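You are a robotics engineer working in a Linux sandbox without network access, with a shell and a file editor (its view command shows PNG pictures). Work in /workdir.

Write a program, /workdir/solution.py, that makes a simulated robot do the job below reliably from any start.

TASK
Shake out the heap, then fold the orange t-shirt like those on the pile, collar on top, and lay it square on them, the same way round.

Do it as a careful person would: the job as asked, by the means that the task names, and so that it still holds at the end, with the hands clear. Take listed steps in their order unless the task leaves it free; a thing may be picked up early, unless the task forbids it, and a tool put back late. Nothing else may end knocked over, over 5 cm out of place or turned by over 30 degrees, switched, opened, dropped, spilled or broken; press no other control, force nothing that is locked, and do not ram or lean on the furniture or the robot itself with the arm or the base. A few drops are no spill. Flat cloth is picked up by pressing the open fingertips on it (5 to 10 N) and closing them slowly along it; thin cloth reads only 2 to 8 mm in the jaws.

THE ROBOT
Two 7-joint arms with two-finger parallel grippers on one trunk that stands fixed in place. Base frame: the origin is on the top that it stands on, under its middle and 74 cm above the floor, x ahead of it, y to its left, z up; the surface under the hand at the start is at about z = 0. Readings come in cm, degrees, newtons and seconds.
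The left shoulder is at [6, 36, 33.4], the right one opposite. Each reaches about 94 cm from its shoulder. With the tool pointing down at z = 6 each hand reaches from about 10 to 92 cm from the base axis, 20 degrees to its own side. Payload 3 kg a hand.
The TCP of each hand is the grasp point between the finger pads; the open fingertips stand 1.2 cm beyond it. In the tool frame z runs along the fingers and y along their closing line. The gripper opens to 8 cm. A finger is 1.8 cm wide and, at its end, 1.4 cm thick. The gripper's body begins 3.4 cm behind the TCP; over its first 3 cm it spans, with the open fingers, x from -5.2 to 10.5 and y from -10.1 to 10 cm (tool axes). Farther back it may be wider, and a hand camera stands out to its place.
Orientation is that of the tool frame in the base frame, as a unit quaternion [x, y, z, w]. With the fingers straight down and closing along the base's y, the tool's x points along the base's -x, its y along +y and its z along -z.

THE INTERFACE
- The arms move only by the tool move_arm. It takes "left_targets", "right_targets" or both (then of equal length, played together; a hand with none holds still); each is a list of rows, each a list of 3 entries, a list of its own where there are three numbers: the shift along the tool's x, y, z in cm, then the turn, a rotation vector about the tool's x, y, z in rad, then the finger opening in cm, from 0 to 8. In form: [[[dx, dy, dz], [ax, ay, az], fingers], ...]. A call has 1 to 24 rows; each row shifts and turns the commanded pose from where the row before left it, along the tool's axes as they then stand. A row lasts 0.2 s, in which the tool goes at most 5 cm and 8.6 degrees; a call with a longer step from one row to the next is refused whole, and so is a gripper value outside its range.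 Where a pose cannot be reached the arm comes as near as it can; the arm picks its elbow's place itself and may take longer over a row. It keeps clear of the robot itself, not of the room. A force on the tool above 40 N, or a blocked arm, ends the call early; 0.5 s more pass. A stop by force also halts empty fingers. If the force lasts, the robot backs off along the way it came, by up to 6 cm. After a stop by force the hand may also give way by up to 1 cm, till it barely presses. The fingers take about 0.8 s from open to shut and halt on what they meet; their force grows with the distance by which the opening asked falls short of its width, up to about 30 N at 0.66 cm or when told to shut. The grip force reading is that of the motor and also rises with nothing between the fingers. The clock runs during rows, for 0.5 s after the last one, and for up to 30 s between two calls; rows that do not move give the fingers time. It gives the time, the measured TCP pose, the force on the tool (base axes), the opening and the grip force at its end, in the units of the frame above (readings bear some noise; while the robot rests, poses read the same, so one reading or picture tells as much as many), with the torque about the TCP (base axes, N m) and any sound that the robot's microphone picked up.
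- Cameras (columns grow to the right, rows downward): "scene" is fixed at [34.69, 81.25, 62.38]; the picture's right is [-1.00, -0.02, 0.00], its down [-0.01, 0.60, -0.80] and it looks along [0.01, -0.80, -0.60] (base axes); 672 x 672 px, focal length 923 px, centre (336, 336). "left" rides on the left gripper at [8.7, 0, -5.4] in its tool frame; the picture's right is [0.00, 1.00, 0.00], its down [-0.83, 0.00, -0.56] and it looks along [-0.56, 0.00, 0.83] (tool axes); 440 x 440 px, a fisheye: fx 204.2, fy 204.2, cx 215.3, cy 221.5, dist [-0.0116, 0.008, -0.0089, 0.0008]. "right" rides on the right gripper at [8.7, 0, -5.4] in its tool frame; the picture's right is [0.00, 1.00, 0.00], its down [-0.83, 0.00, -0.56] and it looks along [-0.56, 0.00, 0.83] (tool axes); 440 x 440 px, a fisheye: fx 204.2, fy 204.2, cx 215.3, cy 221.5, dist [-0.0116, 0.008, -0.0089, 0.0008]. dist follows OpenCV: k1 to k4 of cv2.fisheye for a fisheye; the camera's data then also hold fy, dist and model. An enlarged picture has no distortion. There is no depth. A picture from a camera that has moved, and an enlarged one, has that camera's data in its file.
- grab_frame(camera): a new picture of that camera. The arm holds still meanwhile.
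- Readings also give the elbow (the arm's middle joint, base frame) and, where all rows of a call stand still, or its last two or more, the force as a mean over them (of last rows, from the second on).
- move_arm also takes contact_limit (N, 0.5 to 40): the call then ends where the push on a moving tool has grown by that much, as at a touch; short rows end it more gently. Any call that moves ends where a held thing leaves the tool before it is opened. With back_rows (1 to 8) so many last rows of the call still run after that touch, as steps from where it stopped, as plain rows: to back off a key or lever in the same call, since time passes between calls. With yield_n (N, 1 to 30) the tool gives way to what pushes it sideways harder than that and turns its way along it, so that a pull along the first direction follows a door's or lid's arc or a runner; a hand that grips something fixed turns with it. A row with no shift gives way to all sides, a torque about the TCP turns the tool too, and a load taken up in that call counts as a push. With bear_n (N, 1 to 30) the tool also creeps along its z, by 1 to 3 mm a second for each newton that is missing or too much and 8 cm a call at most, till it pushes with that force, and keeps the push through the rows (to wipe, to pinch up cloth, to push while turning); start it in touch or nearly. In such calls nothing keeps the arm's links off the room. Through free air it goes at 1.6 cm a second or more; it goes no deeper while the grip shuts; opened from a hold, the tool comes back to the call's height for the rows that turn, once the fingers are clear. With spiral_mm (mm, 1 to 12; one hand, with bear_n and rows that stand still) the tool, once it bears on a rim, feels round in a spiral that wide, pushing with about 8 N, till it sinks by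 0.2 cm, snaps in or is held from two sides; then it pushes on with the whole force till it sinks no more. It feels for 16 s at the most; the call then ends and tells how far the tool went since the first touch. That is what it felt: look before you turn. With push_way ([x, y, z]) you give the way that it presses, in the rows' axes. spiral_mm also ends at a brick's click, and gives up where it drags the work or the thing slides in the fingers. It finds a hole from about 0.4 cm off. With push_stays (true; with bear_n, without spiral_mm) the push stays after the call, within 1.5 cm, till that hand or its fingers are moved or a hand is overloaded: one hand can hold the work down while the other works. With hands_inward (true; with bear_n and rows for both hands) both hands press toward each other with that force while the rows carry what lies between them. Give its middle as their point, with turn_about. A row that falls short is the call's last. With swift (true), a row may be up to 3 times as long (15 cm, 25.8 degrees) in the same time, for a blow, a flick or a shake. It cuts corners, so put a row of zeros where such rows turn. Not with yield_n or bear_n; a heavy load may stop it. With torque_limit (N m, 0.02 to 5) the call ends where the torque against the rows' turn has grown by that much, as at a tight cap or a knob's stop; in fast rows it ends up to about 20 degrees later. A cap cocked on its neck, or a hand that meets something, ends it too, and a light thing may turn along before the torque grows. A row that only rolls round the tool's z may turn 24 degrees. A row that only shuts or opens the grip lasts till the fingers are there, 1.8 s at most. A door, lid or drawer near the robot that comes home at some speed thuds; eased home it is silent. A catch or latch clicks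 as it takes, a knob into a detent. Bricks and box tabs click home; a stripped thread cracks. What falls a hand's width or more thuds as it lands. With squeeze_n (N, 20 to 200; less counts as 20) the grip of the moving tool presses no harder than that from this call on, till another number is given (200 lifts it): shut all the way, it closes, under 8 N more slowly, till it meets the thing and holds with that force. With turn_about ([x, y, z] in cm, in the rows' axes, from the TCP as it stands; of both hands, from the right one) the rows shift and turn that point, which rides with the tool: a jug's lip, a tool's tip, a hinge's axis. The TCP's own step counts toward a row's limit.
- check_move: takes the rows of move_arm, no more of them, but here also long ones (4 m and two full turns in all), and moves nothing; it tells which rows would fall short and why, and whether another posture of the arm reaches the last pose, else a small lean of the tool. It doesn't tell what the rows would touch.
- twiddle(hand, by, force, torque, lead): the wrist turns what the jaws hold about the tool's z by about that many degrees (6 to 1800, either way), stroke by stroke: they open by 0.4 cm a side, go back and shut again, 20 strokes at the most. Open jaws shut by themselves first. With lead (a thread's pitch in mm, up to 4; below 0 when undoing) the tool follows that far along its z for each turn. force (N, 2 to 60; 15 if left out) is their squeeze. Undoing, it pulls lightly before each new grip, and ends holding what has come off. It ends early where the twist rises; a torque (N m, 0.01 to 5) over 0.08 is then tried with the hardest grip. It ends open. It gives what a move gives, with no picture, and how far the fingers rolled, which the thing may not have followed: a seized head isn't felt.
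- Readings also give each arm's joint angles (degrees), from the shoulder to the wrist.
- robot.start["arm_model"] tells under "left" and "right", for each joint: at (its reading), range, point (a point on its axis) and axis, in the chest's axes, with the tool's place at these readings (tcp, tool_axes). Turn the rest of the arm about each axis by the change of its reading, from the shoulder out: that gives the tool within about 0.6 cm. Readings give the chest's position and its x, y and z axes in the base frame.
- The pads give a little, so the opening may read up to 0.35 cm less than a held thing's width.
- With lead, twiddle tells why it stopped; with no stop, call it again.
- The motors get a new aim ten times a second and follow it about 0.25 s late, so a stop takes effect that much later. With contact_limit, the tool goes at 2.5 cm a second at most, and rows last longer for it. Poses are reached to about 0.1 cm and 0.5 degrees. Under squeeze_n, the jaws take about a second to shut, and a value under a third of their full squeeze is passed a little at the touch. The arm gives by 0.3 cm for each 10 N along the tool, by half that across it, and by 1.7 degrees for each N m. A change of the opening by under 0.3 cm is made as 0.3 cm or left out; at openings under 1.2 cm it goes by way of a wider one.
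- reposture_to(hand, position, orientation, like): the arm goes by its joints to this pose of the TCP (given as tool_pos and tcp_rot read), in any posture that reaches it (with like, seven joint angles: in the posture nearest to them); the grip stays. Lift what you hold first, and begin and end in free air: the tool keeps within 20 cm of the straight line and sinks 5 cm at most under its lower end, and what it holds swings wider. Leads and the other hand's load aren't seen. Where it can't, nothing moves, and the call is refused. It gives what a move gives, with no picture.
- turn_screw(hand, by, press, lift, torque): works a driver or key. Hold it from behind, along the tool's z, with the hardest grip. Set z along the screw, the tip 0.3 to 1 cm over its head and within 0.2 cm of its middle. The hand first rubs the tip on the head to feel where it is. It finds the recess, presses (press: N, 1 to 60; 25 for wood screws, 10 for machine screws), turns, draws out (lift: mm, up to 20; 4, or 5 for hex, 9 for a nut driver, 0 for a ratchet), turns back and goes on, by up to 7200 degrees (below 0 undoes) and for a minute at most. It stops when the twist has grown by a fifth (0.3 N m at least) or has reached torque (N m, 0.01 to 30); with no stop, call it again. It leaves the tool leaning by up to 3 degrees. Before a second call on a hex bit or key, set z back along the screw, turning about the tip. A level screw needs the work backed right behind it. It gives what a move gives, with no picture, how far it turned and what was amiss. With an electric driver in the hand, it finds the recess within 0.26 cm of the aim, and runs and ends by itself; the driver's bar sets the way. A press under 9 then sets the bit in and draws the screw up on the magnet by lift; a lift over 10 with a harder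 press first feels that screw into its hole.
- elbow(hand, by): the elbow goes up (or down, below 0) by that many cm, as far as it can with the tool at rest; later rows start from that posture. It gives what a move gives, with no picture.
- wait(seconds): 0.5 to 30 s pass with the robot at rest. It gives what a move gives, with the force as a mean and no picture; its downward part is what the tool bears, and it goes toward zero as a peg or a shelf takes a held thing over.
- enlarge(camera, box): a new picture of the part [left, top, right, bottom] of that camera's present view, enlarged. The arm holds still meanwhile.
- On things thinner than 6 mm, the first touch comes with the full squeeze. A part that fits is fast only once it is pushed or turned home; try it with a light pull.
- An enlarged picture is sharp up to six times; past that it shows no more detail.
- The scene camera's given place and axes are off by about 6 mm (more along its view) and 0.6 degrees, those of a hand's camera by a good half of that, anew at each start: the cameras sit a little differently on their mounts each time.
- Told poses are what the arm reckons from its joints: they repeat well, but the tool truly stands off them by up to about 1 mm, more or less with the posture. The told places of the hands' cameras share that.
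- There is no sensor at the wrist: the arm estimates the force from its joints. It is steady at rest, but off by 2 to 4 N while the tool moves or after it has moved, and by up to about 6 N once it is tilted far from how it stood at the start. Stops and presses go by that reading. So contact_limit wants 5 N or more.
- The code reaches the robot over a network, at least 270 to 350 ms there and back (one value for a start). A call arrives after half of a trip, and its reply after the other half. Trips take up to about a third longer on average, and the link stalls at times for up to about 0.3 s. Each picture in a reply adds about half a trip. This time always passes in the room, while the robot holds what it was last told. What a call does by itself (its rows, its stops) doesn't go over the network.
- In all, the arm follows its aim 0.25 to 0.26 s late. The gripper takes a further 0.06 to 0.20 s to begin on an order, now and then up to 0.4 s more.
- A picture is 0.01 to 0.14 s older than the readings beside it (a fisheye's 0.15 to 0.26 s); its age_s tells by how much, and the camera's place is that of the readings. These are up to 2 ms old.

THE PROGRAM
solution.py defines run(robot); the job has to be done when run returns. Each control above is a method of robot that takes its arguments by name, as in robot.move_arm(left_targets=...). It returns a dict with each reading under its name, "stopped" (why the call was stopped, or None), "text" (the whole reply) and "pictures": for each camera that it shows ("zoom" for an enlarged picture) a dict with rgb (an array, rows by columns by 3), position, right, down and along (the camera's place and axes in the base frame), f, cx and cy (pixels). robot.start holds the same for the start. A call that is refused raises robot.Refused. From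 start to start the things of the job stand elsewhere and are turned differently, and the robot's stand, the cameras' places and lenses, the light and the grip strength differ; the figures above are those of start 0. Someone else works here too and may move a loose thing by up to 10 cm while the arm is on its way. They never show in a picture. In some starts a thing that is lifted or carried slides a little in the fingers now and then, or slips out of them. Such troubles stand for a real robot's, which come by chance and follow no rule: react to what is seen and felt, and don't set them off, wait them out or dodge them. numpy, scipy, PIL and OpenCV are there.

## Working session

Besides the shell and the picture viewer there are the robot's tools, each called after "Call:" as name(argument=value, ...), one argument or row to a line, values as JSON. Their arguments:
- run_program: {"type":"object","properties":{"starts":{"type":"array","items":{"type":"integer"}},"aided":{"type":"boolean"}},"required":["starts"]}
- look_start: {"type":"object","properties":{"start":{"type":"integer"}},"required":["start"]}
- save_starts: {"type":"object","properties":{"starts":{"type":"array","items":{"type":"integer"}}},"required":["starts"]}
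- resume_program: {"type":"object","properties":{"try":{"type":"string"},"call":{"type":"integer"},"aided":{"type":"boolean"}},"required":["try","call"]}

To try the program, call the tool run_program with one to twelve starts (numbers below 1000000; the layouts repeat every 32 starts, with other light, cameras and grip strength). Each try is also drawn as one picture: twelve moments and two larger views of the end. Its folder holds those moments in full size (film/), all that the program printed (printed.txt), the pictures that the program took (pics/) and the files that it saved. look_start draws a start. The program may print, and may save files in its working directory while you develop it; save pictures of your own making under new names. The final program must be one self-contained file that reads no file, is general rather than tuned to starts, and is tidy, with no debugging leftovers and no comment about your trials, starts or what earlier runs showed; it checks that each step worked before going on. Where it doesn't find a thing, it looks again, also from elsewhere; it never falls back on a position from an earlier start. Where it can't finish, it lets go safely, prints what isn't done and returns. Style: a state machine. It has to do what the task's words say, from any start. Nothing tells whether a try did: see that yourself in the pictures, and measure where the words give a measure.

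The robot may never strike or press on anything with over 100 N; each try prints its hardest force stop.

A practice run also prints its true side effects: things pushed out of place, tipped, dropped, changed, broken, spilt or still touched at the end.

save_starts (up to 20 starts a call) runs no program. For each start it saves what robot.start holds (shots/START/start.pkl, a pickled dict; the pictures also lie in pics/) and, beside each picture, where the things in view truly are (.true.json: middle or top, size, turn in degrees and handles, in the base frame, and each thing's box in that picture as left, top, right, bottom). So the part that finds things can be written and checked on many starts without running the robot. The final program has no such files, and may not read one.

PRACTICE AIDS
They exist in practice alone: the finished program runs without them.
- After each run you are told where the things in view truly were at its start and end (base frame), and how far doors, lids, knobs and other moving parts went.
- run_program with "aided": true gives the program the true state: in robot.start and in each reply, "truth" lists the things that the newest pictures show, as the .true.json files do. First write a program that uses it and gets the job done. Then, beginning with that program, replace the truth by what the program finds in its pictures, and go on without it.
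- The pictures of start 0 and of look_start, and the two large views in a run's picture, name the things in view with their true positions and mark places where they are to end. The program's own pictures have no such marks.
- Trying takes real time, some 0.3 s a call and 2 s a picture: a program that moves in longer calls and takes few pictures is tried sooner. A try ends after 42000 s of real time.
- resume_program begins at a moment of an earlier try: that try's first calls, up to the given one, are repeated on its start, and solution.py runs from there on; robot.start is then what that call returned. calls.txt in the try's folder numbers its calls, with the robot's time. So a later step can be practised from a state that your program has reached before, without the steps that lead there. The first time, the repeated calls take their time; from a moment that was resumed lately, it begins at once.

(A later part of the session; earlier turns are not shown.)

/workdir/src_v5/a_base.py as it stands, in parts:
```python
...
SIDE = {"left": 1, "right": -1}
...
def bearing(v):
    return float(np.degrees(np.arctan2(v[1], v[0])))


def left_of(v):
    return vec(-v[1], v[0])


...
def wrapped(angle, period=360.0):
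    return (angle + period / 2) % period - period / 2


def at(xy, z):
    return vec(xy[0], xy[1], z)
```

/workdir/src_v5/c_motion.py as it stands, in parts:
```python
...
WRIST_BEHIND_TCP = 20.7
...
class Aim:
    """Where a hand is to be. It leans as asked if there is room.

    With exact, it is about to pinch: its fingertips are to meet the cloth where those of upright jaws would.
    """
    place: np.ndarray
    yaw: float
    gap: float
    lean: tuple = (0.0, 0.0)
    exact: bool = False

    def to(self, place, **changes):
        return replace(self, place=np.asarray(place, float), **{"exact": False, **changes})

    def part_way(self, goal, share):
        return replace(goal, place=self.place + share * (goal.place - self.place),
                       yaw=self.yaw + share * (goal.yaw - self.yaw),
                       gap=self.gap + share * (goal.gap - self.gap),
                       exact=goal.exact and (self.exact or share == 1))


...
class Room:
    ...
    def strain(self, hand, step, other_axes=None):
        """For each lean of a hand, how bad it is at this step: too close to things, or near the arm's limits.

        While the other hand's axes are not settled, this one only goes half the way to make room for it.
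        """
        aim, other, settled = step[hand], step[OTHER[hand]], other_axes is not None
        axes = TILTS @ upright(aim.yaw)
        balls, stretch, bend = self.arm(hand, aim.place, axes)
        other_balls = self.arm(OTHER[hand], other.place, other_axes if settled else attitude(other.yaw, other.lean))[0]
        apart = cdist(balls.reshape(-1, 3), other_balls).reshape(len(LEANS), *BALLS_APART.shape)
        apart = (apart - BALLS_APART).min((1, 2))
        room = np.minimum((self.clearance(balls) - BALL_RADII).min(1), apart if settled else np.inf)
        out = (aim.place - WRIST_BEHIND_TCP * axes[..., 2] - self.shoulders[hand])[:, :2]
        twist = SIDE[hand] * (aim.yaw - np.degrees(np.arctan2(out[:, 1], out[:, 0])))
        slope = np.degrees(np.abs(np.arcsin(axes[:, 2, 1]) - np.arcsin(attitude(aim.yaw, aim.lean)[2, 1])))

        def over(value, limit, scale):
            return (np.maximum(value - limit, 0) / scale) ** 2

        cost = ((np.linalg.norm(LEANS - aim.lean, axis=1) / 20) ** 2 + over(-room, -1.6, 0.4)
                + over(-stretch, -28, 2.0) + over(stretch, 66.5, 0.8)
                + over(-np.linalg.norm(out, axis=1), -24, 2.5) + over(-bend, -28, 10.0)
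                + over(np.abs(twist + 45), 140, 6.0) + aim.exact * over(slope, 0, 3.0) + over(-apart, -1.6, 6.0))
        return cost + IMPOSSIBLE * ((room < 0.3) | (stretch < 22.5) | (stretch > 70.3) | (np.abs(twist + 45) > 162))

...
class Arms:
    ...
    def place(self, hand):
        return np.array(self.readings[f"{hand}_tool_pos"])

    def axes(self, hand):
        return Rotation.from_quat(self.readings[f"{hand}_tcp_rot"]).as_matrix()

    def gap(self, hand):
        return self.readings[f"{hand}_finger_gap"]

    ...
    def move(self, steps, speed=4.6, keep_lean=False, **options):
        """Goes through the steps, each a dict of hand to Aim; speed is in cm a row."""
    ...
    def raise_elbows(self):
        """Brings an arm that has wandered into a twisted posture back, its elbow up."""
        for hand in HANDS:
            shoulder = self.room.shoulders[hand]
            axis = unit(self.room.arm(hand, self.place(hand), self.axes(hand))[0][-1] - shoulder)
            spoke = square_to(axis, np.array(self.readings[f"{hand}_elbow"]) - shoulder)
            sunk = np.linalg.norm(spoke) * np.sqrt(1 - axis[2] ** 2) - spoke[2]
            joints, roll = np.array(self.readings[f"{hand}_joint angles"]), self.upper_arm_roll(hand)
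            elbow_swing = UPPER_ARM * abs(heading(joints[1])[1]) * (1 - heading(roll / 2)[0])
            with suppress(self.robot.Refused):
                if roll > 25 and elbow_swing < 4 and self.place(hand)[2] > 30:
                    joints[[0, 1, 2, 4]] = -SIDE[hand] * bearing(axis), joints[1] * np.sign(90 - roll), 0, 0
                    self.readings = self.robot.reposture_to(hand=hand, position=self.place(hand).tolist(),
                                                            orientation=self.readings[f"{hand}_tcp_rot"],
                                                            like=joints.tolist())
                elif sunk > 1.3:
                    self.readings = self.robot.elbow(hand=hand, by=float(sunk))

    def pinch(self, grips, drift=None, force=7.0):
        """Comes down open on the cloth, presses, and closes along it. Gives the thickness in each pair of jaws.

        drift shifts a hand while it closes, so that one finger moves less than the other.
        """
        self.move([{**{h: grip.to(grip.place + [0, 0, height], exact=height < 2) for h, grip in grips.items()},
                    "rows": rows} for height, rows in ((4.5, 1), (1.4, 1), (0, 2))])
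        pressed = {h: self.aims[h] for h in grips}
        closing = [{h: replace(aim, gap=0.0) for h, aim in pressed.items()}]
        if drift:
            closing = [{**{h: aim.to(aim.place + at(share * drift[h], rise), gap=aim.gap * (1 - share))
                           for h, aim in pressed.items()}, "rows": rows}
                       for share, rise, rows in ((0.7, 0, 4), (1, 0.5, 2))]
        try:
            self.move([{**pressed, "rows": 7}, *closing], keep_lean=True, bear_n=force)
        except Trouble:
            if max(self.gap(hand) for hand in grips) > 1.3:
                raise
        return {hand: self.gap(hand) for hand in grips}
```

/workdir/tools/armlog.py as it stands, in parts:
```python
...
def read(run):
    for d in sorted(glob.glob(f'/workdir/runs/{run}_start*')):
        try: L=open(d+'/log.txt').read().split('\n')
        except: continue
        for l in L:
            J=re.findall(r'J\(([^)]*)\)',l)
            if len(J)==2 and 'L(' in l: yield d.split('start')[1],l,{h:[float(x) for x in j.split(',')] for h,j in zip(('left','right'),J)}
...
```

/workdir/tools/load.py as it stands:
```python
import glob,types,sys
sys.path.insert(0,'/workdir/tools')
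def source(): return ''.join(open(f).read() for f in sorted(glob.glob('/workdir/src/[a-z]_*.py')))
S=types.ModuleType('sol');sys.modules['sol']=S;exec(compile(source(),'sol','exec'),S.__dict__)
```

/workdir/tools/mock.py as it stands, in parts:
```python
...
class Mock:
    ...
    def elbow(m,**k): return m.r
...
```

```bash
cd /workdir; cat tools/mock.py
```

```text
from load import S;from data import *;from layouts import WALL
import numpy as np,cv2,sys,time
from scipy.spatial.transform import Rotation as Rot
np.set_printoptions(precision=1,suppress=True,linewidth=200)
D=survey()
LEFT={**{i:55 for i in range(32)},4:60,8:60,10:60,21:60,7:65,14:65,18:65,30:65,16:70}
HALF=[(0,.8),(3,.55),(5,0),(6,.7),(13.5,4.3),(23.5,10.5),(19.5,18.3),(15.6,17)]
def flat(L,l=None,r=None):
    side=lambda w:[(v,u) for u,v in HALF]+[(L,15.6)] if w is None else [(v,u) for u,v in HALF[:4]]+[(2.2,w),(L,w)]
    return np.array(side(l)+[(v,-u) for v,u in side(r)[::-1]])
PULL=True
class Mock:
    class Refused(Exception): pass
    def __init__(m,s):
        m.start=start(s);m.s=s;m.r={k:v for k,v in m.start.items() if k not in('pictures','arm_model')};m.rows=0;m.calls=0;m.log=[]
        m.tc={h:S.PlanView(m.start['pictures'][h],0,(22,48,-10,50)).table_colour for h in S.HANDS}
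        v=S.PlanView(D[s][1],4,(10,WALL[s]-1,LEFT[s]-132,0),m.tc['right']);m.pile=v.blobs(v.teal(),200)[0].outline
        v=S.PlanView(D[s][1],8,(10,WALL[s]-1,LEFT[s]-132,0),m.tc['right']);m.pot=v.blobs(v.orange(),50)[0].outline
        t=thing(D[s][0],'orange');t0=thing(D[0][3],'orange');v=S.PlanView(D[0][3],.6,(20,64,10,54),S.PlanView(start(0)['pictures']['left'],0,(22,48,-10,50)).table_colour)
        o=v.blobs(v.orange(),100)[0].outline-t0['centre'][:2];a=np.radians(S.bearing(np.subtract(t['neck'],t['centre']))-S.bearing(np.subtract(t0['neck'],t0['centre'])))
        m.shirt=o@np.array([[np.cos(a),np.sin(a)],[-np.sin(a),np.cos(a)]])+t['centre'][:2];m.z=.6;m.print=False
    def move_arm(m,left_targets=None,right_targets=None,**k):
        if m.job.trail: m.trail=list(m.job.trail)
        m.calls+=1;m.rows+=len(left_targets or right_targets);r=dict(m.r);f=3 if k.get('swift') else 1
        for h,rows in(('left',left_targets),('right',right_targets)):
            if not rows: continue
            assert len(rows)<=24
            p=np.array(r[h+'_tool_pos']);R=Rot.from_quat(r[h+'_tcp_rot'])
            for d,a,g in rows:
                assert np.linalg.norm(d)<=5*f and np.degrees(np.linalg.norm(a))<=8.6*f and 0<=g<=8,(d,a,g)
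                p=p+R.apply(d);R=R*Rot.from_rotvec(a)
                if g>.35 and r[h+'_finger_gap']<.35: m.rel[h]=p.copy();m.log.append((m.job.state,'rel',h,p,R))
                r[h+'_finger_gap']=max(g,.3)
            if 'bear_n' in k: m.log.append((m.job.state,'pin',h,p,R))
            r[h+'_tool_pos']=p.tolist();r[h+'_tcp_rot']=R.as_quat().tolist();r[h+'_elbow']=[0,0,99]
        r['stopped']=None;m.r=r
        if m.rel: m.script();m.rel={}
        return r
    rel={}
    def script(m):
        st=m.job.state;c=np.mean(list(m.rel.values()),0)[:2]
        if st=='hang': m.shirt=c+np.array([(0,-2),(6,15),(6,32),(0,44),(-4,36),(-7,20)])
        if st=='shake_open':
            x=m.trail[-3]['left'].place[0]+2.5;L=min(31,c[0]+4-x);m.shirt=np.array([x+L,c[1]])+np.array([(0,23),(3,22),(7,15.6),(L,15.6),(L,-15.6),(7,-15.6),(3,-22),(0,-23)])*[-1,1]
        if st=='turn_over':
            x=m.trail[5]['left'].place[0];tip=max(x-2,c[0]-40.8);m.L=min(43,c[0]+2.2-tip);m.o=np.array([tip,c[1]-1]);m.shirt=m.o+flat(m.L)*[1,1];m.print=False;m.w={};m.T=x
        if st=='fold_hem': m.crew+=' g%.1f'%(np.mean([p[0] for s_,k,h,p,R in m.log if s_==st and k=='pin'])-m.o[0]);m.shirt=m.o+flat(21.5,8.4,8.4)
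        if st=='fold_side': m.w[m.job.side]=8.3;m.crew=getattr(m,'crew','')+' '+''.join(h[0] for h in sorted(m.rel,key=lambda h:m.rel[h][0]));m.shirt=m.o+flat(m.L,m.w.get('left'),m.w.get('right'))
        if st=='stack': m.shirt=m.pile;m.z=5.7;m.print=True
    def elbow(m,**k): return m.r
    def reposture_to(m,**k): return m.r
    def wait(m,**k): return m.r
    def render(m,h):
        cam=m.job.arms.camera(h);u,v=np.meshgrid(np.arange(440.),np.arange(440.));x=(u-cam['cx'])/cam['f'];y=(v-cam['cy'])/cam['fy'];d=np.hypot(x,y)+1e-9;th=d*(1+.0116*d*d)
        ray=(np.sin(th)*x/d)[...,None]*cam['right']+(np.sin(th)*y/d)[...,None]*cam['down']+np.cos(th)[...,None]*cam['along']
        hit=lambda z:cam['position'][:2]+ray[...,:2]*((z-cam['position'][2])/np.minimum(ray[...,2],-1e-3))[...,None]
        P=hit(0);im=np.ones((440,440,3));im[(P[...,0]>WALL[m.s])|(P[...,1]>LEFT[m.s])|(P[...,1]<LEFT[m.s]-133)]=(1.52,1.23,1)
        for poly,z,c in((m.pile,4,(1.1,1.33,1.15)),(m.pot,8,(1.3,.65,.4)),(m.shirt,m.z,(1.9,.95,.55))):
            T=cv2.fillPoly(np.zeros((1000,2000),'u1'),[((poly+[0,100])[:,::-1]*10).round().astype('i4')],1);Q=hit(z)
            im[cv2.remap(T,((Q[...,1]+100)*10).astype('f4'),(Q[...,0]*10).astype('f4'),0)>0]=c
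        if m.print: im[np.linalg.norm(hit(m.z)-m.job.room.pile.place(-2.7,0),axis=-1)<2]=(2,1.8,.5)
        return dict(cam,rgb=np.clip(im*m.tc[h],0,255).astype('u1'))
    def grab_frame(m,camera): m.calls+=1;return {'pictures':{camera:m.render(camera)}}
    def enlarge(m,camera,box): m.calls+=1;return {'pictures':{'zoom':m.render(camera)}}
def go(s,verbose=False):
    m=Mock(s);t=time.process_time();m.job=job=S.Job(m);trail=[]
    for n in ('survey', 'inspect', 'hang', 'shake_open', 'turn_over', 'inspect_sides', 'fold_side', 'fold_hem', 'inspect_packet', 'stack', 'check', 'recover', 'give_up'):
        if not hasattr(job,n): continue
        def w(n=n,f=getattr(job,n)):
            job.state=n;trail.append(n[:6])
            if n=='recover' or len(trail)>26: raise KeyError
            return f()
        setattr(job,n,w)
    try: job.run()
    except KeyError: pass
    print(s,'wall',WALL[s],trail[-2:],len(trail),'T %.1f top %.0f,%.0f L %.0f'%(getattr(m,'T',0),*getattr(m,'o',(0,0)),getattr(m,'L',0)),getattr(m,'crew',''),'rows',m.rows,'calls',m.calls,'cpu %.0f'%(time.process_time()-t),'|',*['%s.%s.%s(%d,%d)'%(st[-4:],k,h[0],*l) for st,k,h,p,R in m.log for z in[-R.as_matrix()[:,2]] for l in[np.round(S.unit(z[:2])*np.degrees(np.arccos(min(z[2],1))))] if np.linalg.norm(l)>22])
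    if verbose:
        for st,k,h,p,R in m.log: M=R.as_matrix();print('   ',st,k,h,p,'cam dir',M[:2,0],'lean',S.unit(-M[:2,2])*np.degrees(np.arccos(min(-M[2,2],1))))
if __name__=='__main__':
    ss=[int(a) for a in sys.argv[1:]] or range(32)
    for s in ss: go(s,len(ss)==1)
```

```bash
cd /workdir; ls -t tools | head -20; for f in $(ls -t tools/t_joint*.py | head -2); do echo "## $f"; cat $f; done; cat tools/t_corners.py | head -40
```

```text
t_lump.py
t_corners.py
t_joint2.py
t_joint.py
x_var.py
mock.py
hooks.py
corner.py
pinches.py
t_neck.py
chain.py
x_base.py
rows.py
mockall.sh
x_spike.py
replan.py
armlog.py
t_inspect.py
x_stack.py
data.py
## tools/t_joint2.py
import glob,pickle,numpy as np
from load import S
from armlog import swivel,chain
np.set_printoptions(precision=1,suppress=True,linewidth=220)
rows=pickle.load(open('/tmp/joints.pkl','rb'))
out=[]
for f,h,p,R,J,E,sh in rows:
    room=S.Room({h:sh})
    balls,stretch,bend=room.arm(h,p,R)
    wrist=p-20.7*R[:,2];off=S.unit(balls[-1]-wrist)
    loc=R.T@off
    tw_new=-S.SIDE[h]*np.degrees(np.arctan2(loc[1],loc[0]))*-1
    up=-R[:,2];lean=S.unit(up[:2])*np.degrees(np.arccos(min(1,up[2])))
    turn=S.attitude(0,lean).T@R;yaw=-S.bearing(turn[:,0])
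    o=(wrist-sh)[:2];tw_old=S.SIDE[h]*(yaw-S.bearing(o))
    sw=swivel(h,chain(h,J))
    out.append((S.wrapped(tw_old-J[6]),S.wrapped(tw_new-J[6]),J[6],J[5],bend,J[4],J[2],sw,np.linalg.norm(lean),p[2],stretch,J[3]))
    if abs(out[-1][0])>35 and '026' in f: print(f[14:],h[0],p,'lean',lean,'J',J,'old %.0f new %.0f bend %.0f sw %.0f'%(out[-1][0],out[-1][1],bend,sw))
o=np.array(out)
for name,m in (('all',o[:,9]>-1),('low',o[:,9]<20),('low lean>15',(o[:,9]<20)&(o[:,8]>15))):
    print(name,m.sum(),'old',np.percentile(abs(o[m,0]),[50,90,97,100]),'new',np.percentile(abs(o[m,1]),[50,90,97,100]),'swivel',np.percentile(o[m,7],[0,3,10,50,90,97,100]))
## tools/t_joint.py
import glob,pickle,numpy as np
from load import S
from fk import fk
from scipy.spatial.transform import Rotation as Rot
np.set_printoptions(precision=1,suppress=True,linewidth=220)
rows=[]
for f in sorted(glob.glob('/workdir/runs/02[1-6]_*/state*.pkl')):
    try: d=pickle.load(open(f,'rb'))
    except Exception as e: continue
    r=d['readings'];sh=d['room']['shoulders']
    for h in S.HANDS:
        rows.append((f,h,np.array(r[h+'_tool_pos']),Rot.from_quat(r[h+'_tcp_rot']).as_matrix(),np.array(r[h+'_joint angles']),np.array(r[h+'_elbow']),sh[h]))
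pickle.dump(rows,open('/tmp/joints.pkl','wb'));print(len(rows))
M=pickle.load(open('/workdir/shots/0/start.pkl','rb'))
for h in S.HANDS:
    print(h);
    for k,v in M['arm_model'][h].items(): print('  ',k,np.array(v).tolist())
print(M['text'][:1500] if 'text' in M else M.keys())
import glob,pickle,sys,numpy as np,data
np.set_printoptions(precision=1,suppress=True,linewidth=220)
for d in sorted(glob.glob(f'/workdir/runs/{sys.argv[1]}_start*')):
    try: P=[p for p in pickle.load(open(d+'/pics.pkl','rb')) if p['zoom'] and p['tag'] in('inspect_sides','inspect_packet','check')]
    except Exception: continue
    if not any(p['tag']=='inspect_packet' for p in P): continue
    print(d[-8:])
    for p in P:
        O=data.thing(p,'orange')
        if not O: continue
        n=np.array(O['neck']);C=np.array(O['own_corners'])
        f=np.array([1.,0])
        if p['tag']=='check':
            T=data.thing(p,'teal') or data.pile(int(d.split('start')[1])%32);a=np.radians(T['yaw']+90);f=-np.array([np.cos(a),np.sin(a)])
        l=np.array([-f[1],f[0]])
        print('  %-15s'%p['tag'],p['call'],'neck',n,*[np.r_[(c-n)[:2]@f,(c-n)[:2]@l,c[2]] for c in C],'top',O['top_z'])
```

```bash
cd /workdir; cat runs/026_start387/notes.txt | cut -c1-260; cut -c1-250 runs/026_start387/log.txt | sed -n 1,200p | grep -v "survey" | head -90
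```

```text
variant relay False loose True
== survey call 0 t 0 real 0
   open 0.21 top 10.6 neck [60.1, 25.3, 0.2]
== inspect call 5 t 4.5 real 19
   open 0.21 top 10.6 neck [60.1, 25.3, 0.2]
== hang call 8 t 8.2 real 31
== inspect call 15 t 31.4 real 738
   ends ([[ 36.1,  26.3],
       [ 37.5, -20. ]])
   open 0.36 top 5.4 neck [28.4, 4.7, 0.2]
== shake_open call 18 t 34.7 real 751
== inspect call 25 t 58.2 real 1257
   hem Hem(middle=([33. , -1.4]), up=([1., 0.]), width=(31.35), error=(0.84), length=43.0)
   open 0.7 top 2.4 neck [50.8, -0.6, 0.6]
== turn_over call 28 t 62.8 real 1273
   spread Spread(top=([19.2,  2. ]), down=([1., 0.]), length=43.0, collar_shows=False)
== inspect_sides call 37 t 97.5 real 1700
   spread Spread(top=([20.9,  0.1]), down=([1. , 0.1]), length=40.57, collar_shows=True)
   cuffs [array([13.4, 23.2]), array([13.5, 23. ])] over [array([13.4, 23.2, 38.2, 13.9]), array([13.5, 23. , 38. , 13.8])]
   open 0.89 top 3.0 neck [21.3, 0.2, 0.3]
== fold_side call 41 t 101.9 real 1718
== inspect_sides call 46 t 127.7 real 2152
   spread Spread(top=([21.1,  0.2]), down=([1. , 0.1]), length=40.74, collar_shows=True)
   cuffs [array([13.4,  8.4]), array([13.5, 22.9])] over [array([], dtype=float64), array([13.5, 22.9, 38.3, 14.5])]
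   open 0.69 top 3.8 neck [21.5, 0.4, 0.2]
== fold_side call 49 t 130.5 real 2171
== inspect_sides call 54 t 146.0 real 2438
   spread Spread(top=([21.3, -0.1]), down=([1. , 0.1]), length=40.78, collar_shows=True)
   cuffs [array([13.4,  8.8]), array([13.5,  9. ])] over [array([], dtype=float64), array([], dtype=float64)]
   open 0.49 top 4.7 neck [21.6, 0.2, 0.2]
== fold_hem call 57 t 149.2 real 2463
== inspect_packet call 62 t 168.2 real 2833
   packet Box(centre=([32.4,  1.1]), forward=([-1. , -0.1]), length=(22.93), width=(18.38))
   excess 0.5 off [-26.3  33.5] turn -162.0 pile 21.5 17.4 sun False
   open 0.27 top 6.8 neck [21.7, 0.3, 0.2]
== stack call 67 t 174.5 real 2876
== check call 73 t 204.8 real 3841
   packet Box(centre=([ 52.6, -36.6]), forward=([ 1. , -0.2]), length=(23.55), width=(19.41))
   excess 0.9 off [0.5 0.2] turn 0.4 pile 21.5 17.4 sun [-13.3  -0.4]
   open 0.3 top 8.5 neck [63.9, -38.3, 4.3]
6 inspect move_arm t=8.2 n=6 L(54.8,25.8,38.0) g7.99 F(-0.1,-0.3,-1.3) J(15,-4,-4,115,2,79) R(36.1,-20.0,38.0) g7.99 F(0.3,-0.4,0.7) J(22,-33,3,142,5,81)  
9 hang move_arm t=12.5 n=7 L(58.1,18.5,13.1) g3.01 F(-0.5,-1.2,0.0) J(17,22,2,118,-4,50) R(35.9,-47.1,37.9) g7.99 F(0.3,2.8,-0.4) J(8,-40,-21,144,-15,84)  
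10 hang move_arm t=14.3 n=5 L(58.4,18.3,2.5) g3.01 F(0.2,0.8,0.0) J(18,36,0,116,-3,40) R(35.9,-47.0,37.9) g7.99 F(0.2,2.8,-0.1) J(8,-40,-21,144,-15,84)  
11 hang move_arm t=17.5 n=8 L(58.4,18.4,1.6) g0.43 F(-1.3,1.5,7.8) J(18,37,0,116,-3,38) R(35.9,-47.0,37.9) g7.99 F(0.1,2.4,0.0) J(8,-40,-21,144,-15,84)  
12 hang move_arm t=21.9 n=17 L(38.0,18.2,56.7) g0.38 F(-0.3,0.0,-2.8) J(18,-32,8,114,4,97) R(35.9,-47.0,37.9) g7.99 F(-0.4,1.2,0.4) J(8,-40,-21,144,-15,84)  
13 hang move_arm t=24.3 n=8 L(38.0,18.0,57.0) g0.38 F(-0.4,-0.7,-2.5) J(18,-31,7,114,4,97) R(35.9,-47.0,37.9) g7.99 F(0.0,1.2,-0.2) J(8,-40,-21,144,-15,84)  
14 hang move_arm t=28.6 n=17 L(38.0,-18.0,3.0) g0.38 F(0.1,-0.2,-1.1) J(41,43,18,107,-23,34) R(35.9,-47.0,37.9) g7.99 F(-0.2,1.1,-0.2) J(8,-40,-21,144,-15,84)  
15 hang move_arm t=31.4 n=8 L(38.0,-17.9,11.9) g2.95 F(1.9,-1.1,-1.9) J(38,32,23,110,-18,42) R(35.9,-47.0,37.9) g7.99 F(0.0,1.4,0.0) J(8,-40,-21,144,-15,84)  
16 inspect move_arm t=34.7 n=11 L(42.1,4.0,38.1) g7.97 F(0.3,-0.9,-0.8) J(19,-9,19,120,9,77) R(36.1,-25.0,38.1) g7.99 F(0.5,-0.4,-0.4) J(18,-37,-0,144,3,82)  
19 shake_open move_arm t=41.1 n=17 L(36.9,24.1,13.2) g3.96 F(-0.4,0.4,-2.1) J(21,-8,-1,162,5,36) R(37.4,-17.6,13.0) g4.0 F(0.0,1.1,0.9) J(42,-5,-13,160,3,30)  
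20 shake_open move_arm t=43.0 n=5 L(37.0,23.6,2.6) g3.96 F(-0.6,-0.3,-1.3) J(26,15,-4,157,-32,21) R(37.5,-16.8,2.6) g4.0 F(0.1,0.3,1.8) J(54,19,-18,151,-24,25)  
21 shake_open move_arm t=46.4 n=8 L(36.9,23.7,1.6) g0.32 F(1.6,-1.6,1.1) J(26,17,-5,156,-33,20) R(37.5,-17.2,1.8) g0.43 F(0.1,0.3,6.2) J(54,21,-18,151,-24,23)  
22 shake_open move_arm t=49.6 n=11 L(36.0,21.0,49.8) g0.32 F(-1.3,-0.1,-0.9) J(31,-40,-3,131,-2,89) R(35.9,-20.9,49.9) g0.43 F(-0.7,1.1,-1.6) J(48,-41,-14,130,-9,90)  
23 shake_open move_arm t=52.0 n=8 L(36.0,21.1,49.9) g0.32 F(-0.1,-0.7,-2.5) J(31,-40,-3,131,-2,89) R(36.0,-21.1,50.0) g0.43 F(0.0,0.9,-0.3) J(48,-41,-14,130,-9,90)  
24 shake_open move_arm t=55.7 n=14 L(59.9,20.9,7.0) g0.32 F(-0.5,-1.6,-2.6) J(24,28,-8,125,8,28) R(59.9,-21.2,6.9) g0.43 F(-0.8,0.3,0.0) J(38,30,-22,124,21,30)  
25 shake_open move_arm t=58.2 n=8 L(60.0,20.9,16.0) g3.02 F(-1.7,1.4,-2.7) J(24,16,-9,125,4,39) R(59.9,-21.3,15.9) g3.04 F(-0.3,0.5,-0.8) J(43,18,-28,125,13,40)  
26 inspect move_arm t=62.8 n=17 L(51.5,-0.1,38.0) g7.99 F(-1.3,-1.6,-1.3) J(42,9,-6,99,7,81) R(36.0,-28.9,38.0) g7.99 F(0.7,1.0,-1.4) J(33,-41,-17,146,-8,84)  
29 turn_over move_arm t=73.8 n=17 L(42.8,6.5,25.5) g5.7 F(0.1,0.2,0.0) J(44,-7,-5,139,-1,48) R(35.9,-22.2,25.5) g5.7 F(-0.1,-0.3,0.7) J(59,-38,-37,159,-22,59)  
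30 turn_over move_arm t=77.8 n=16 L(34.1,13.1,13.0) g3.49 F(-0.7,-0.3,-1.7) J(56,-7,-18,163,-4,23) R(35.7,-15.4,13.0) g3.5 F(0.3,-0.1,1.5) J(101,-15,-73,160,-24,31)  
31 turn_over move_arm t=80.0 n=5 L(34.6,13.1,2.5) g3.49 F(-0.7,-1.1,-1.4) J(52,19,-12,150,31,26) R(36.1,-15.5,2.5) g3.5 F(-1.0,0.0,1.6) J(152,-31,-131,150,-39,30)  
32 turn_over move_arm t=83.4 n=13 L(34.3,11.4,1.7) g0.36 F(-0.6,0.0,-0.4) J(52,21,-10,148,32,26) R(35.7,-13.9,1.7) g0.38 F(0.8,0.6,-0.2) J(155,-34,-133,148,-41,29)  
33 turn_over move_arm t=88.1 n=18 L(29.0,15.0,52.7) g0.36 F(-1.4,-1.7,-1.0) J(49,-43,-4,128,-3,94) R(29.3,-11.0,52.9) g0.36 F(-0.6,1.3,-0.3) J(78,-41,-20,124,-13,94)  
34 turn_over move_arm t=90.5 n=8 L(29.2,14.9,52.8) g0.36 F(-0.7,-1.4,-2.2) J(50,-42,-4,128,-3,94) R(29.2,-11.0,52.8) g0.36 F(-0.2,1.9,0.5) J(78,-41,-20,124,-13,94)  
35 turn_over move_arm t=92.0 n=3 L(29.2,14.8,48.8) g0.36 F(-0.8,-1.5,-1.6) J(49,-44,-4,135,-3,89) R(29.2,-11.1,48.8) g0.36 F(-0.5,1.9,1.8) J(77,-42,-20,132,-13,89)  
36 turn_over move_arm t=95.1 n=11 L(59.8,15.0,2.6) g0.41 F(-0.1,-2.7,-0.5) J(30,36,-8,119,11,26) R(59.8,-10.9,2.5) g0.42 F(-2.2,3.9,1.8) J(53,42,-26,114,34,33)  
37 turn_over move_arm t=97.5 n=8 L(59.8,15.1,11.5) g2.97 F(-1.6,-0.7,-3.2) J(32,24,-10,121,7,35) R(59.8,-11.0,11.4) g3.0 F(-0.6,0.5,-0.7) J(59,31,-34,117,27,40)  
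38 inspect_sides elbow t=99.0 n=0 L(59.9,15.1,11.5) g2.97 F(-1.8,-0.6,-2.9) J(32,24,-10,121,7,35) R(59.8,-11.0,11.4) g3.0 F(0.5,0.0,0.0) J(42,27,-17,118,13,37)  
39 inspect_sides move_arm t=101.9 n=10 L(44.7,1.9,38.0) g7.97 F(-0.7,-0.3,-2.4) J(40,-3,-1,113,6,78) R(35.9,-27.1,38.0) g7.99 F(0.6,0.9,-0.6) J(34,-40,-16,146,-6,83)  
42 fold_side move_arm t=107.8 n=14 L(58.4,15.3,12.9) g3.56 F(-1.4,0.0,-0.7) J(31,22,-10,122,16,41) R(32.6,23.0,12.9) g3.49 F(-0.1,1.6,0.7) J(54,32,14,108,-26,40)  
43 fold_side move_arm t=109.6 n=5 L(58.4,15.3,2.4) g3.56 F(0.1,-0.5,-1.1) J(31,35,-9,119,14,32) R(32.9,23.1,2.4) g3.49 F(0.0,1.3,2.6) J(54,45,13,103,-25,33)  
44 fold_side move_arm t=113.1 n=13 L(58.5,13.7,1.6) g0.45 F(-0.2,0.9,2.7) J(32,37,-8,117,14,31) R(33.1,21.5,1.6) g0.27 F(-0.4,1.7,3.1) J(53,44,12,106,-25,31)  
45 fold_side move_arm t=115.7 n=8 L(58.6,8.1,2.4) g0.42 F(-0.7,-0.3,-0.4) J(36,39,-8,111,13,35) R(34.4,-1.6,2.5) g0.27 F(0.6,0.8,1.8) J(42,24,8,139,-23,26)  
46 fold_side move_arm t=127.7 n=8 L(58.9,8.1,11.4) g3.02 F(-0.2,-0.6,-1.1) J(37,28,-10,113,10,44) R(34.5,-1.1,11.5) g2.95 F(-0.2,0.6,-0.7) J(39,10,13,141,-15,37)  
47 inspect_sides move_arm t=130.5 n=9 L(45.2,1.4,38.0) g7.99 F(-0.7,0.3,-1.7) J(43,-2,-4,112,6,78) R(36.0,-27.6,37.9) g7.97 F(-0.1,1.8,-0.8) J(18,-38,-4,146,1,82)  
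50 fold_side move_arm t=135.7 n=13 L(36.2,-20.6,13.2) g3.5 F(0.5,-0.5,-1.1) J(62,28,0,114,-14,30) R(60.2,-10.2,12.8) g3.46 F(-0.2,0.0,-0.9) J(36,29,-14,110,26,51)  
51 fold_side move_arm t=137.5 n=5 L(36.1,-20.6,2.3) g3.5 F(-0.9,1.1,-1.0) J(60,42,2,106,-11,30) R(60.5,-10.1,2.5) g3.46 F(-0.3,1.2,1.1) J(40,41,-15,110,21,37)  
52 fold_side move_arm t=140.9 n=13 L(36.1,-19.1,1.5) g0.27 F(-0.7,-0.7,0.4) J(60,42,2,109,-12,27) R(60.2,-8.6,1.6) g0.31 F(0.1,-0.6,1.9) J(41,42,-14,108,21,36)  
53 fold_side move_arm t=143.6 n=9 L(34.2,4.2,2.8) g0.25 F(-0.8,0.7,-0.4) J(46,22,2,145,-2,21) R(59.5,-1.5,2.9) g0.31 F(0.0,-0.3,1.2) J(36,44,-6,101,27,42)  
54 fold_side move_arm t=146.0 n=8 L(34.4,3.9,11.8) g3.04 F(-0.3,0.5,-2.3) J(45,7,4,146,-0,34) R(60.1,-2.1,11.8) g2.97 F(-0.7,1.2,-1.6) J(37,34,-8,103,24,50)  
55 inspect_sides move_arm t=149.2 n=11 L(45.5,1.9,38.0) g7.99 F(0.3,-0.4,-0.4) J(38,-4,2,115,3,73) R(35.9,-27.3,37.9) g7.97 F(0.5,1.1,-1.5) J(28,-37,-14,144,1,85)  
58 fold_hem move_arm t=156.5 n=10 L(59.3,10.2,13.0) g3.53 F(-0.8,-0.5,-1.8) J(29,23,-4,121,20,34) R(59.0,-4.5,12.8) g3.47 F(-1.4,0.6,-0.6) J(30,27,-2,114,34,39)  
59 fold_hem move_arm t=158.3 n=5 L(59.3,10.7,3.2) g3.53 F(-0.2,-0.5,-1.3) J(26,35,-0,119,24,23) R(59.7,-5.4,3.3) g3.47 F(-0.7,0.9,-0.8) J(27,42,-2,104,37,46)  
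60 fold_hem move_arm t=161.7 n=13 L(58.7,9.7,1.7) g0.41 F(-0.6,0.4,0.4) J(26,37,1,118,24,21) R(59.6,-3.7,1.8) g0.27 F(-1.1,-0.8,1.4) J(28,44,-1,102,38,45)  
61 fold_hem move_arm t=165.6 n=15 L(32.3,7.8,4.1) g0.41 F(-0.5,-0.8,0.3) J(26,17,17,150,47,27) R(33.5,-6.2,4.2) g0.25 F(-1.3,-1.1,-0.7) J(28,20,10,144,60,37)  
62 fold_hem move_arm t=168.2 n=8 L(33.3,8.6,12.8) g2.46 F(-1.2,-1.0,-1.1) J(25,1,14,152,38,40) R(34.6,-7.6,12.6) g2.45 F(-0.6,2.5,-2.1) J(27,5,8,148,50,47)  
63 inspect_packet move_arm t=171.8 n=12 L(36.0,20.0,37.9) g7.97 F(-0.5,-0.7,-2.1) J(15,-34,9,142,9,81) R(55.6,-36.6,38.0) g7.95 F(-0.8,1.2,-1.3) J(12,-5,-12,115,-1,79)  
65 inspect_packet move_arm t=174.5 n=6 L(36.0,0.6,38.0) g7.97 F(0.3,-0.6,-0.7) J(21,-13,24,124,13,76) R(36.0,-28.3,38.0) g7.95 F(0.6,-0.1,-1.2) J(17,-39,-4,146,0,83)  
68 stack move_arm t=181.8 n=19 L(41.3,9.8,13.0) g5.96 F(-1.6,-0.6,-1.1) J(22,6,12,146,24,33) R(43.0,-5.1,13.1) g6.15 F(-1.3,-0.1,0.5) J(41,11,-3,137,18,38)  
69 stack move_arm t=184.1 n=5 L(41.7,9.8,3.5) g5.96 F(-1.0,0.4,-2.3) J(16,23,17,141,-3,26) R(43.7,-5.3,3.6) g6.15 F(-1.0,0.8,1.6) J(41,26,-2,134,24,27)  
70 stack move_arm t=187.5 n=13 L(38.9,9.4,2.0) g0.76 F(2.1,-2.4,2.6) J(18,24,18,144,-4,20) R(40.7,-5.5,2.1) g0.64 F(1.6,1.4,2.7) J(41,26,1,138,27,23)  
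71 stack move_arm t=193.3 n=24 L(63.0,-31.1,29.1) g0.73 F(0.3,-3.5,-1.1) J(36,52,20,65,-20,24) R(60.2,-46.0,29.4) g0.63 F(-0.7,3.0,0.8) J(22,4,-35,120,9,58)  
72 stack move_arm t=196.6 n=12 L(46.3,-27.8,7.2) g0.73 F(1.2,-1.8,0.1) J(41,54,21,81,-17,40) R(43.3,-42.9,7.4) g0.64 F(0.9,1.6,2.2) J(19,10,-28,154,46,27)  
73 stack move_arm t=204.8 n=8 L(46.2,-27.3,16.1) g3.53 F(-0.7,0.1,-2.4) J(38,45,24,84,-15,46) R(43.4,-43.7,16.3) g3.54 F(-0.1,0.7,-0.1) J(17,-9,-33,156,15,36)  
74 check move_arm t=209.5 n=15 L(36.1,20.1,37.8) g7.99 F(0.3,-0.4,-2.2) J(13,-34,11,142,10,81) R(55.9,-36.9,38.1) g7.99 F(-0.6,1.0,-0.1) J(12,-4,-13,114,-1,80)  
```

```bash
cd /workdir; python3 - <<'EOF'
import re
def sub(f,a,b,n=1):
    s=open(f).read(); assert s.count(a)>=1,(f,a); assert n==0 or s.count(a)==n,(f,a,s.count(a)); open(f,'w').write(s.replace(a,b))
c='src/c_motion.py'
sub(c,'''    With exact, it is about to pinch: its fingertips are to meet the cloth where those of upright jaws would.
''','''    With exact, it is about to pinch: its fingertips are to meet the cloth where those of upright jaws would.
    drift then shifts it while it closes, so that one finger moves less than the other.
''')
sub(c,'''    exact: bool = False

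''','''    exact: bool = False
    drift: np.ndarray = None

''')
sub(c,'''        out = (aim.place - WRIST_BEHIND_TCP * axes[..., 2] - self.shoulders[hand])[:, :2]
        twist = SIDE[hand] * (aim.yaw - np.degrees(np.arctan2(out[:, 1], out[:, 0])))
''','''        wrist = aim.place - WRIST_BEHIND_TCP * axes[..., 2]
        out = (wrist - self.shoulders[hand])[:, :2]
        # The last joint's angle is read off the forearm's end as the tool sees it; the yaw tells the whole turns.
        rough = aim.yaw - bearing(out.T)
        twist = SIDE[hand] * (rough + wrapped(bearing(np.einsum("nij,ni->jn", axes, balls[:, -1] - wrist)) - rough))
''')
sub(c,'over(np.abs(twist + 45), 140, 6.0)','over(np.abs(twist + 45), 130, 8.0)')
sub(c,'(np.abs(twist + 45) > 162)','(np.abs(twist + 45) > 158)')
sub('src/a_base.py','return float(np.degrees(np.arctan2(v[1], v[0])))','return np.degrees(np.arctan2(v[1], v[0]))')
sub(c,'''            joints, roll = np.array''','''            inward = SIDE[hand] * spoke[:2] @ left_of(axis) < 0
            joints, roll = np.array''')
sub(c,'''                elif sunk > 1.3:
                    self.readings = self.robot.elbow(hand=hand, by=float(sunk))''','''                elif sunk > (0.3 if inward else 1.3):
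                    self.readings = self.robot.elbow(hand=hand, by=float(max(sunk, 1.0)))''')
s=open(c).read()
i=s.index('    def pinch(')
s=s[:i]+'''    def pinch(self, grips, force=7.0):
        """Comes down open on the cloth, presses, and closes along it. Gives the thickness in each pair of jaws."""
        self.move([{**{h: grip.to(grip.place + [0, 0, height], exact=height < 2) for h, grip in grips.items()},
                    "rows": rows} for height, rows in ((4.5, 1), (1.4, 1), (0, 2))])
        # What an arm reads while it still hovers counts toward the press without being one.
        force = float(np.clip(6 + max(self.readings[f"{hand}_contact_force"][2] for hand in grips), force, 10))
        self.move([{**{h: self.aims[h].to(self.place(h)) for h in grips}, "rows": 3}], keep_lean=True, bear_n=force)
        pressed = {h: self.aims[h] for h in grips}
        closing = [{h: replace(aim, gap=0.0) for h, aim in pressed.items()}]
        if all(grip.drift is not None for grip in grips.values()):
            closing = [{**{h: aim.to(aim.place + at(share * grips[h].drift, rise), gap=aim.gap * (1 - share))
                           for h, aim in pressed.items()}, "rows": rows}
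                       for share, rise, rows in ((0.7, 0, 4), (1, 0.5, 2))]
        try:
            self.move(closing, keep_lean=True, bear_n=force)
        except Trouble:
            if max(self.gap(hand) for hand in grips) > 1.3:
                raise
        return {hand: self.gap(hand) for hand in grips}
'''
open(c,'w').write(s)
EOF
cat tools/x_spike.py | head -60
```

```text
def setup(job, spy):
    A = job.arms; V = (START // 32 - 2) % 8
    def tr(f, *a, **k):
        try: f(*a, **k); return 'ok'
        except Trouble as e: return re.sub(r'\(the readings.*', '', str(e))
    def pinch(g, V, drift):
        h = list(g)[0]; grip = g[h]
        A.move([{h: grip.to(grip.place + [0, 0, 4.5])}, {h: replace(grip, exact=True)}])
        p = A.aims[h]; d = at(drift * heading(p.yaw + 90) + 0.3 * heading(p.yaw), 0)
        if V == 0: r = tr(A.move, [{h: p, 'rows': 6}, {h: p.to(p.place + d, gap=0.), 'rows': 6}], keep_lean=True, bear_n=8)
        if V == 1: r = tr(A.move, [{h: p, 'rows': 6}, {h: p.to(p.place, gap=0.), 'rows': 1}], keep_lean=True, bear_n=8)
        if V == 2: r = tr(A.move, [{h: p, 'rows': 6}, {h: p.to(p.place + .7 * d, gap=1.1), 'rows': 4}, {h: p.to(p.place + d + [0, 0, .5], gap=0.), 'rows': 2}], keep_lean=True, bear_n=8)
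        if V == 3: r = tr(A.move, [{h: p, 'rows': 6}, {h: p.to(p.place + d, gap=0.), 'rows': 6}], keep_lean=True, bear_n=8, squeeze_n=20)
        if V == 4:
            r = tr(A.move, [{h: p, 'rows': 6}], keep_lean=True, bear_n=8); p = A.aims[h]; r += ' z%.2f F%.1f ' % (p.place[2], A.readings[h + '_contact_force'][2])
            r += tr(A.move, [{h: p.to(p.place + d - [0, 0, .15], gap=0.), 'rows': 6}], keep_lean=True)
        if V == 5: r = tr(A.move, [{h: p, 'rows': 6}, {h: p.to(p.place + d, gap=0.), 'rows': 6}], keep_lean=True, bear_n=5)
        print(V, h, r, 'gap', A.gap(h), 'z', A.place(h)[2], 'F', A.readings[h + '_contact_force'], 'lean', A.lean(h), 'J', np.array(A.readings[h + '_joint angles']).round())
        p = A.aims[h]
        print('    up', tr(A.move, [{h: p.to(p.place + [0, 0, 1.0], gap=0.), 'rows': 2}, {h: p.to(p.place + [0, 0, 1.2], gap=3.), 'rows': 2}, {h: p.to(p.place + [0, 0, 5], gap=3.)}], keep_lean=True))
    def take(plan, **k):
        job.travel(job.with_idle_hand(plan)[0])
        for n in range(4): pinch(plan[0], V, 0)
        raise Stop
    job.take = take
    if V >= 6:
        def hang():
            g = {'right': Aim(vec(22, -5, 1.9), 0., 3.5, (15, 0), True)} if V == 6 else {'right': Aim(vec(30, -12, 1.9), 0., 3.5, (0, 15), True)}
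            job.travel(job.with_idle_hand([g])[0])
            for v in (0, 0, 1, 4): pinch(g, v, 1.6)
            p = A.aims['right']
            for lim in (5, 15):
                print('air', lim, tr(A.move, [{'right': p.to(p.place + [0, 1.6, 0], gap=0.), 'rows': 6}, {'right': p.to(p.place + [0, 2, 0], gap=0.), 'rows': 2}, {'right': p, 'rows': 4}], keep_lean=True, contact_limit=lim))
            raise Stop
        job.hang = hang
```

```bash
cd /workdir; grep -n "bear_n" -B6 -A6 tools/x_stack.py src_v1/c_motion.py | cut -c1-220 | head -70; grep -h "stack" runs/020_start22/log.txt | cut -c1-230 | head
```

```text
src_v1/c_motion.py-242-                poses[hand] += [(place + share * (row[hand].place - place),
src_v1/c_motion.py-243-                                 start_axes @ Rotation.from_rotvec(share * turns[hand]).as_matrix(), row[hand].gap)
src_v1/c_motion.py-244-                                for share in np.arange(1, parts + 1) / parts]
src_v1/c_motion.py-245-        self.aims.update({hand: rows[-1][hand] for hand in hands})
src_v1/c_motion.py-246-        self.send(poses, options)
src_v1/c_motion.py-247-        short = max(np.linalg.norm(self.place(h) - self.aims[h].place) for h in hands)
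src_v1/c_motion.py:248:        if "bear_n" in options or short > 1.5:
src_v1/c_motion.py-249-            self.adopt_readings()
src_v1/c_motion.py:250:        if short > 2.5 and "bear_n" not in options:
src_v1/c_motion.py-251-            raise Trouble("a hand did not get to its place")
src_v1/c_motion.py-252-
src_v1/c_motion.py-253-    def send(self, poses, options):
src_v1/c_motion.py-254-        count = len(next(iter(poses.values()))) - 1
src_v1/c_motion.py-255-        for part in np.array_split(np.arange(count), -(-count // 24)):
src_v1/c_motion.py-256-            targets = {f"{hand}_targets": [
--
src_v1/c_motion.py-293-        """
src_v1/c_motion.py-294-        self.move([{h: grip.to(grip.place + [0, 0, 4.5]) for h, grip in grips.items()},
src_v1/c_motion.py-295-                   {h: replace(grip, exact=True) for h, grip in grips.items()}])
src_v1/c_motion.py-296-        pressed = {h: self.aims[h] for h in grips}
src_v1/c_motion.py-297-        shut = {h: aim.to(aim.place + at(drift[h] if drift else 0.3 * heading(aim.yaw), 0), gap=0.0)
src_v1/c_motion.py-298-                for h, aim in pressed.items()}
src_v1/c_motion.py:299:        self.move([{**pressed, "rows": 6}, {**shut, "rows": 6}], keep_lean=True, bear_n=force)
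src_v1/c_motion.py-300-        return {hand: self.gap(hand) for hand in grips}
74 stack move_arm t=194.9 n=17 L(39.8,4.7,13.1) g5.99 Fz-1.1 J(31,8,9,143,24,33) R(41.1,-8.7,13.0) g6.14 Fz0.5 J(23,9,6,142,52,46)  
75 stack move_arm t=196.4 n=3 L(39.9,4.7,3.0) g5.99 Fz-1.2 J(37,25,5,138,11,25) R(41.0,-8.7,3.0) g6.14 Fz1.9 J(18,27,8,138,72,44)  
76 stack move_arm t=200.2 n=12 L(37.1,4.3,1.9) g0.81 Fz7.9 J(38,25,6,140,11,22) R(38.2,-8.3,2.4) g0.67 Fz6.0 J(19,26,10,141,76,42)  
77 stack move_arm t=204.1 n=15 L(59.5,-23.8,28.5) g0.78 Fz-4.0 J(44,36,5,83,5,33) R(61.5,-37.1,28.4) g0.63 Fz0.7 J(-2,2,-6,126,34,51)  
78 stack move_arm t=207.9 n=15 L(45.4,-33.8,7.3) g0.81 Fz-1.0 J(58,57,3,76,7,27) R(47.5,-47.1,7.3) g0.63 Fz3.0 J(-10,16,-10,141,43,40)  
79 stack move_arm t=215.7 n=9 L(46.6,-31.9,17.2) g3.48 Fz-2.9 J(55,45,4,82,6,34) R(48.7,-49.2,17.4) g3.48 Fz0.8 J(-10,4,-14,139,30,52)  
```

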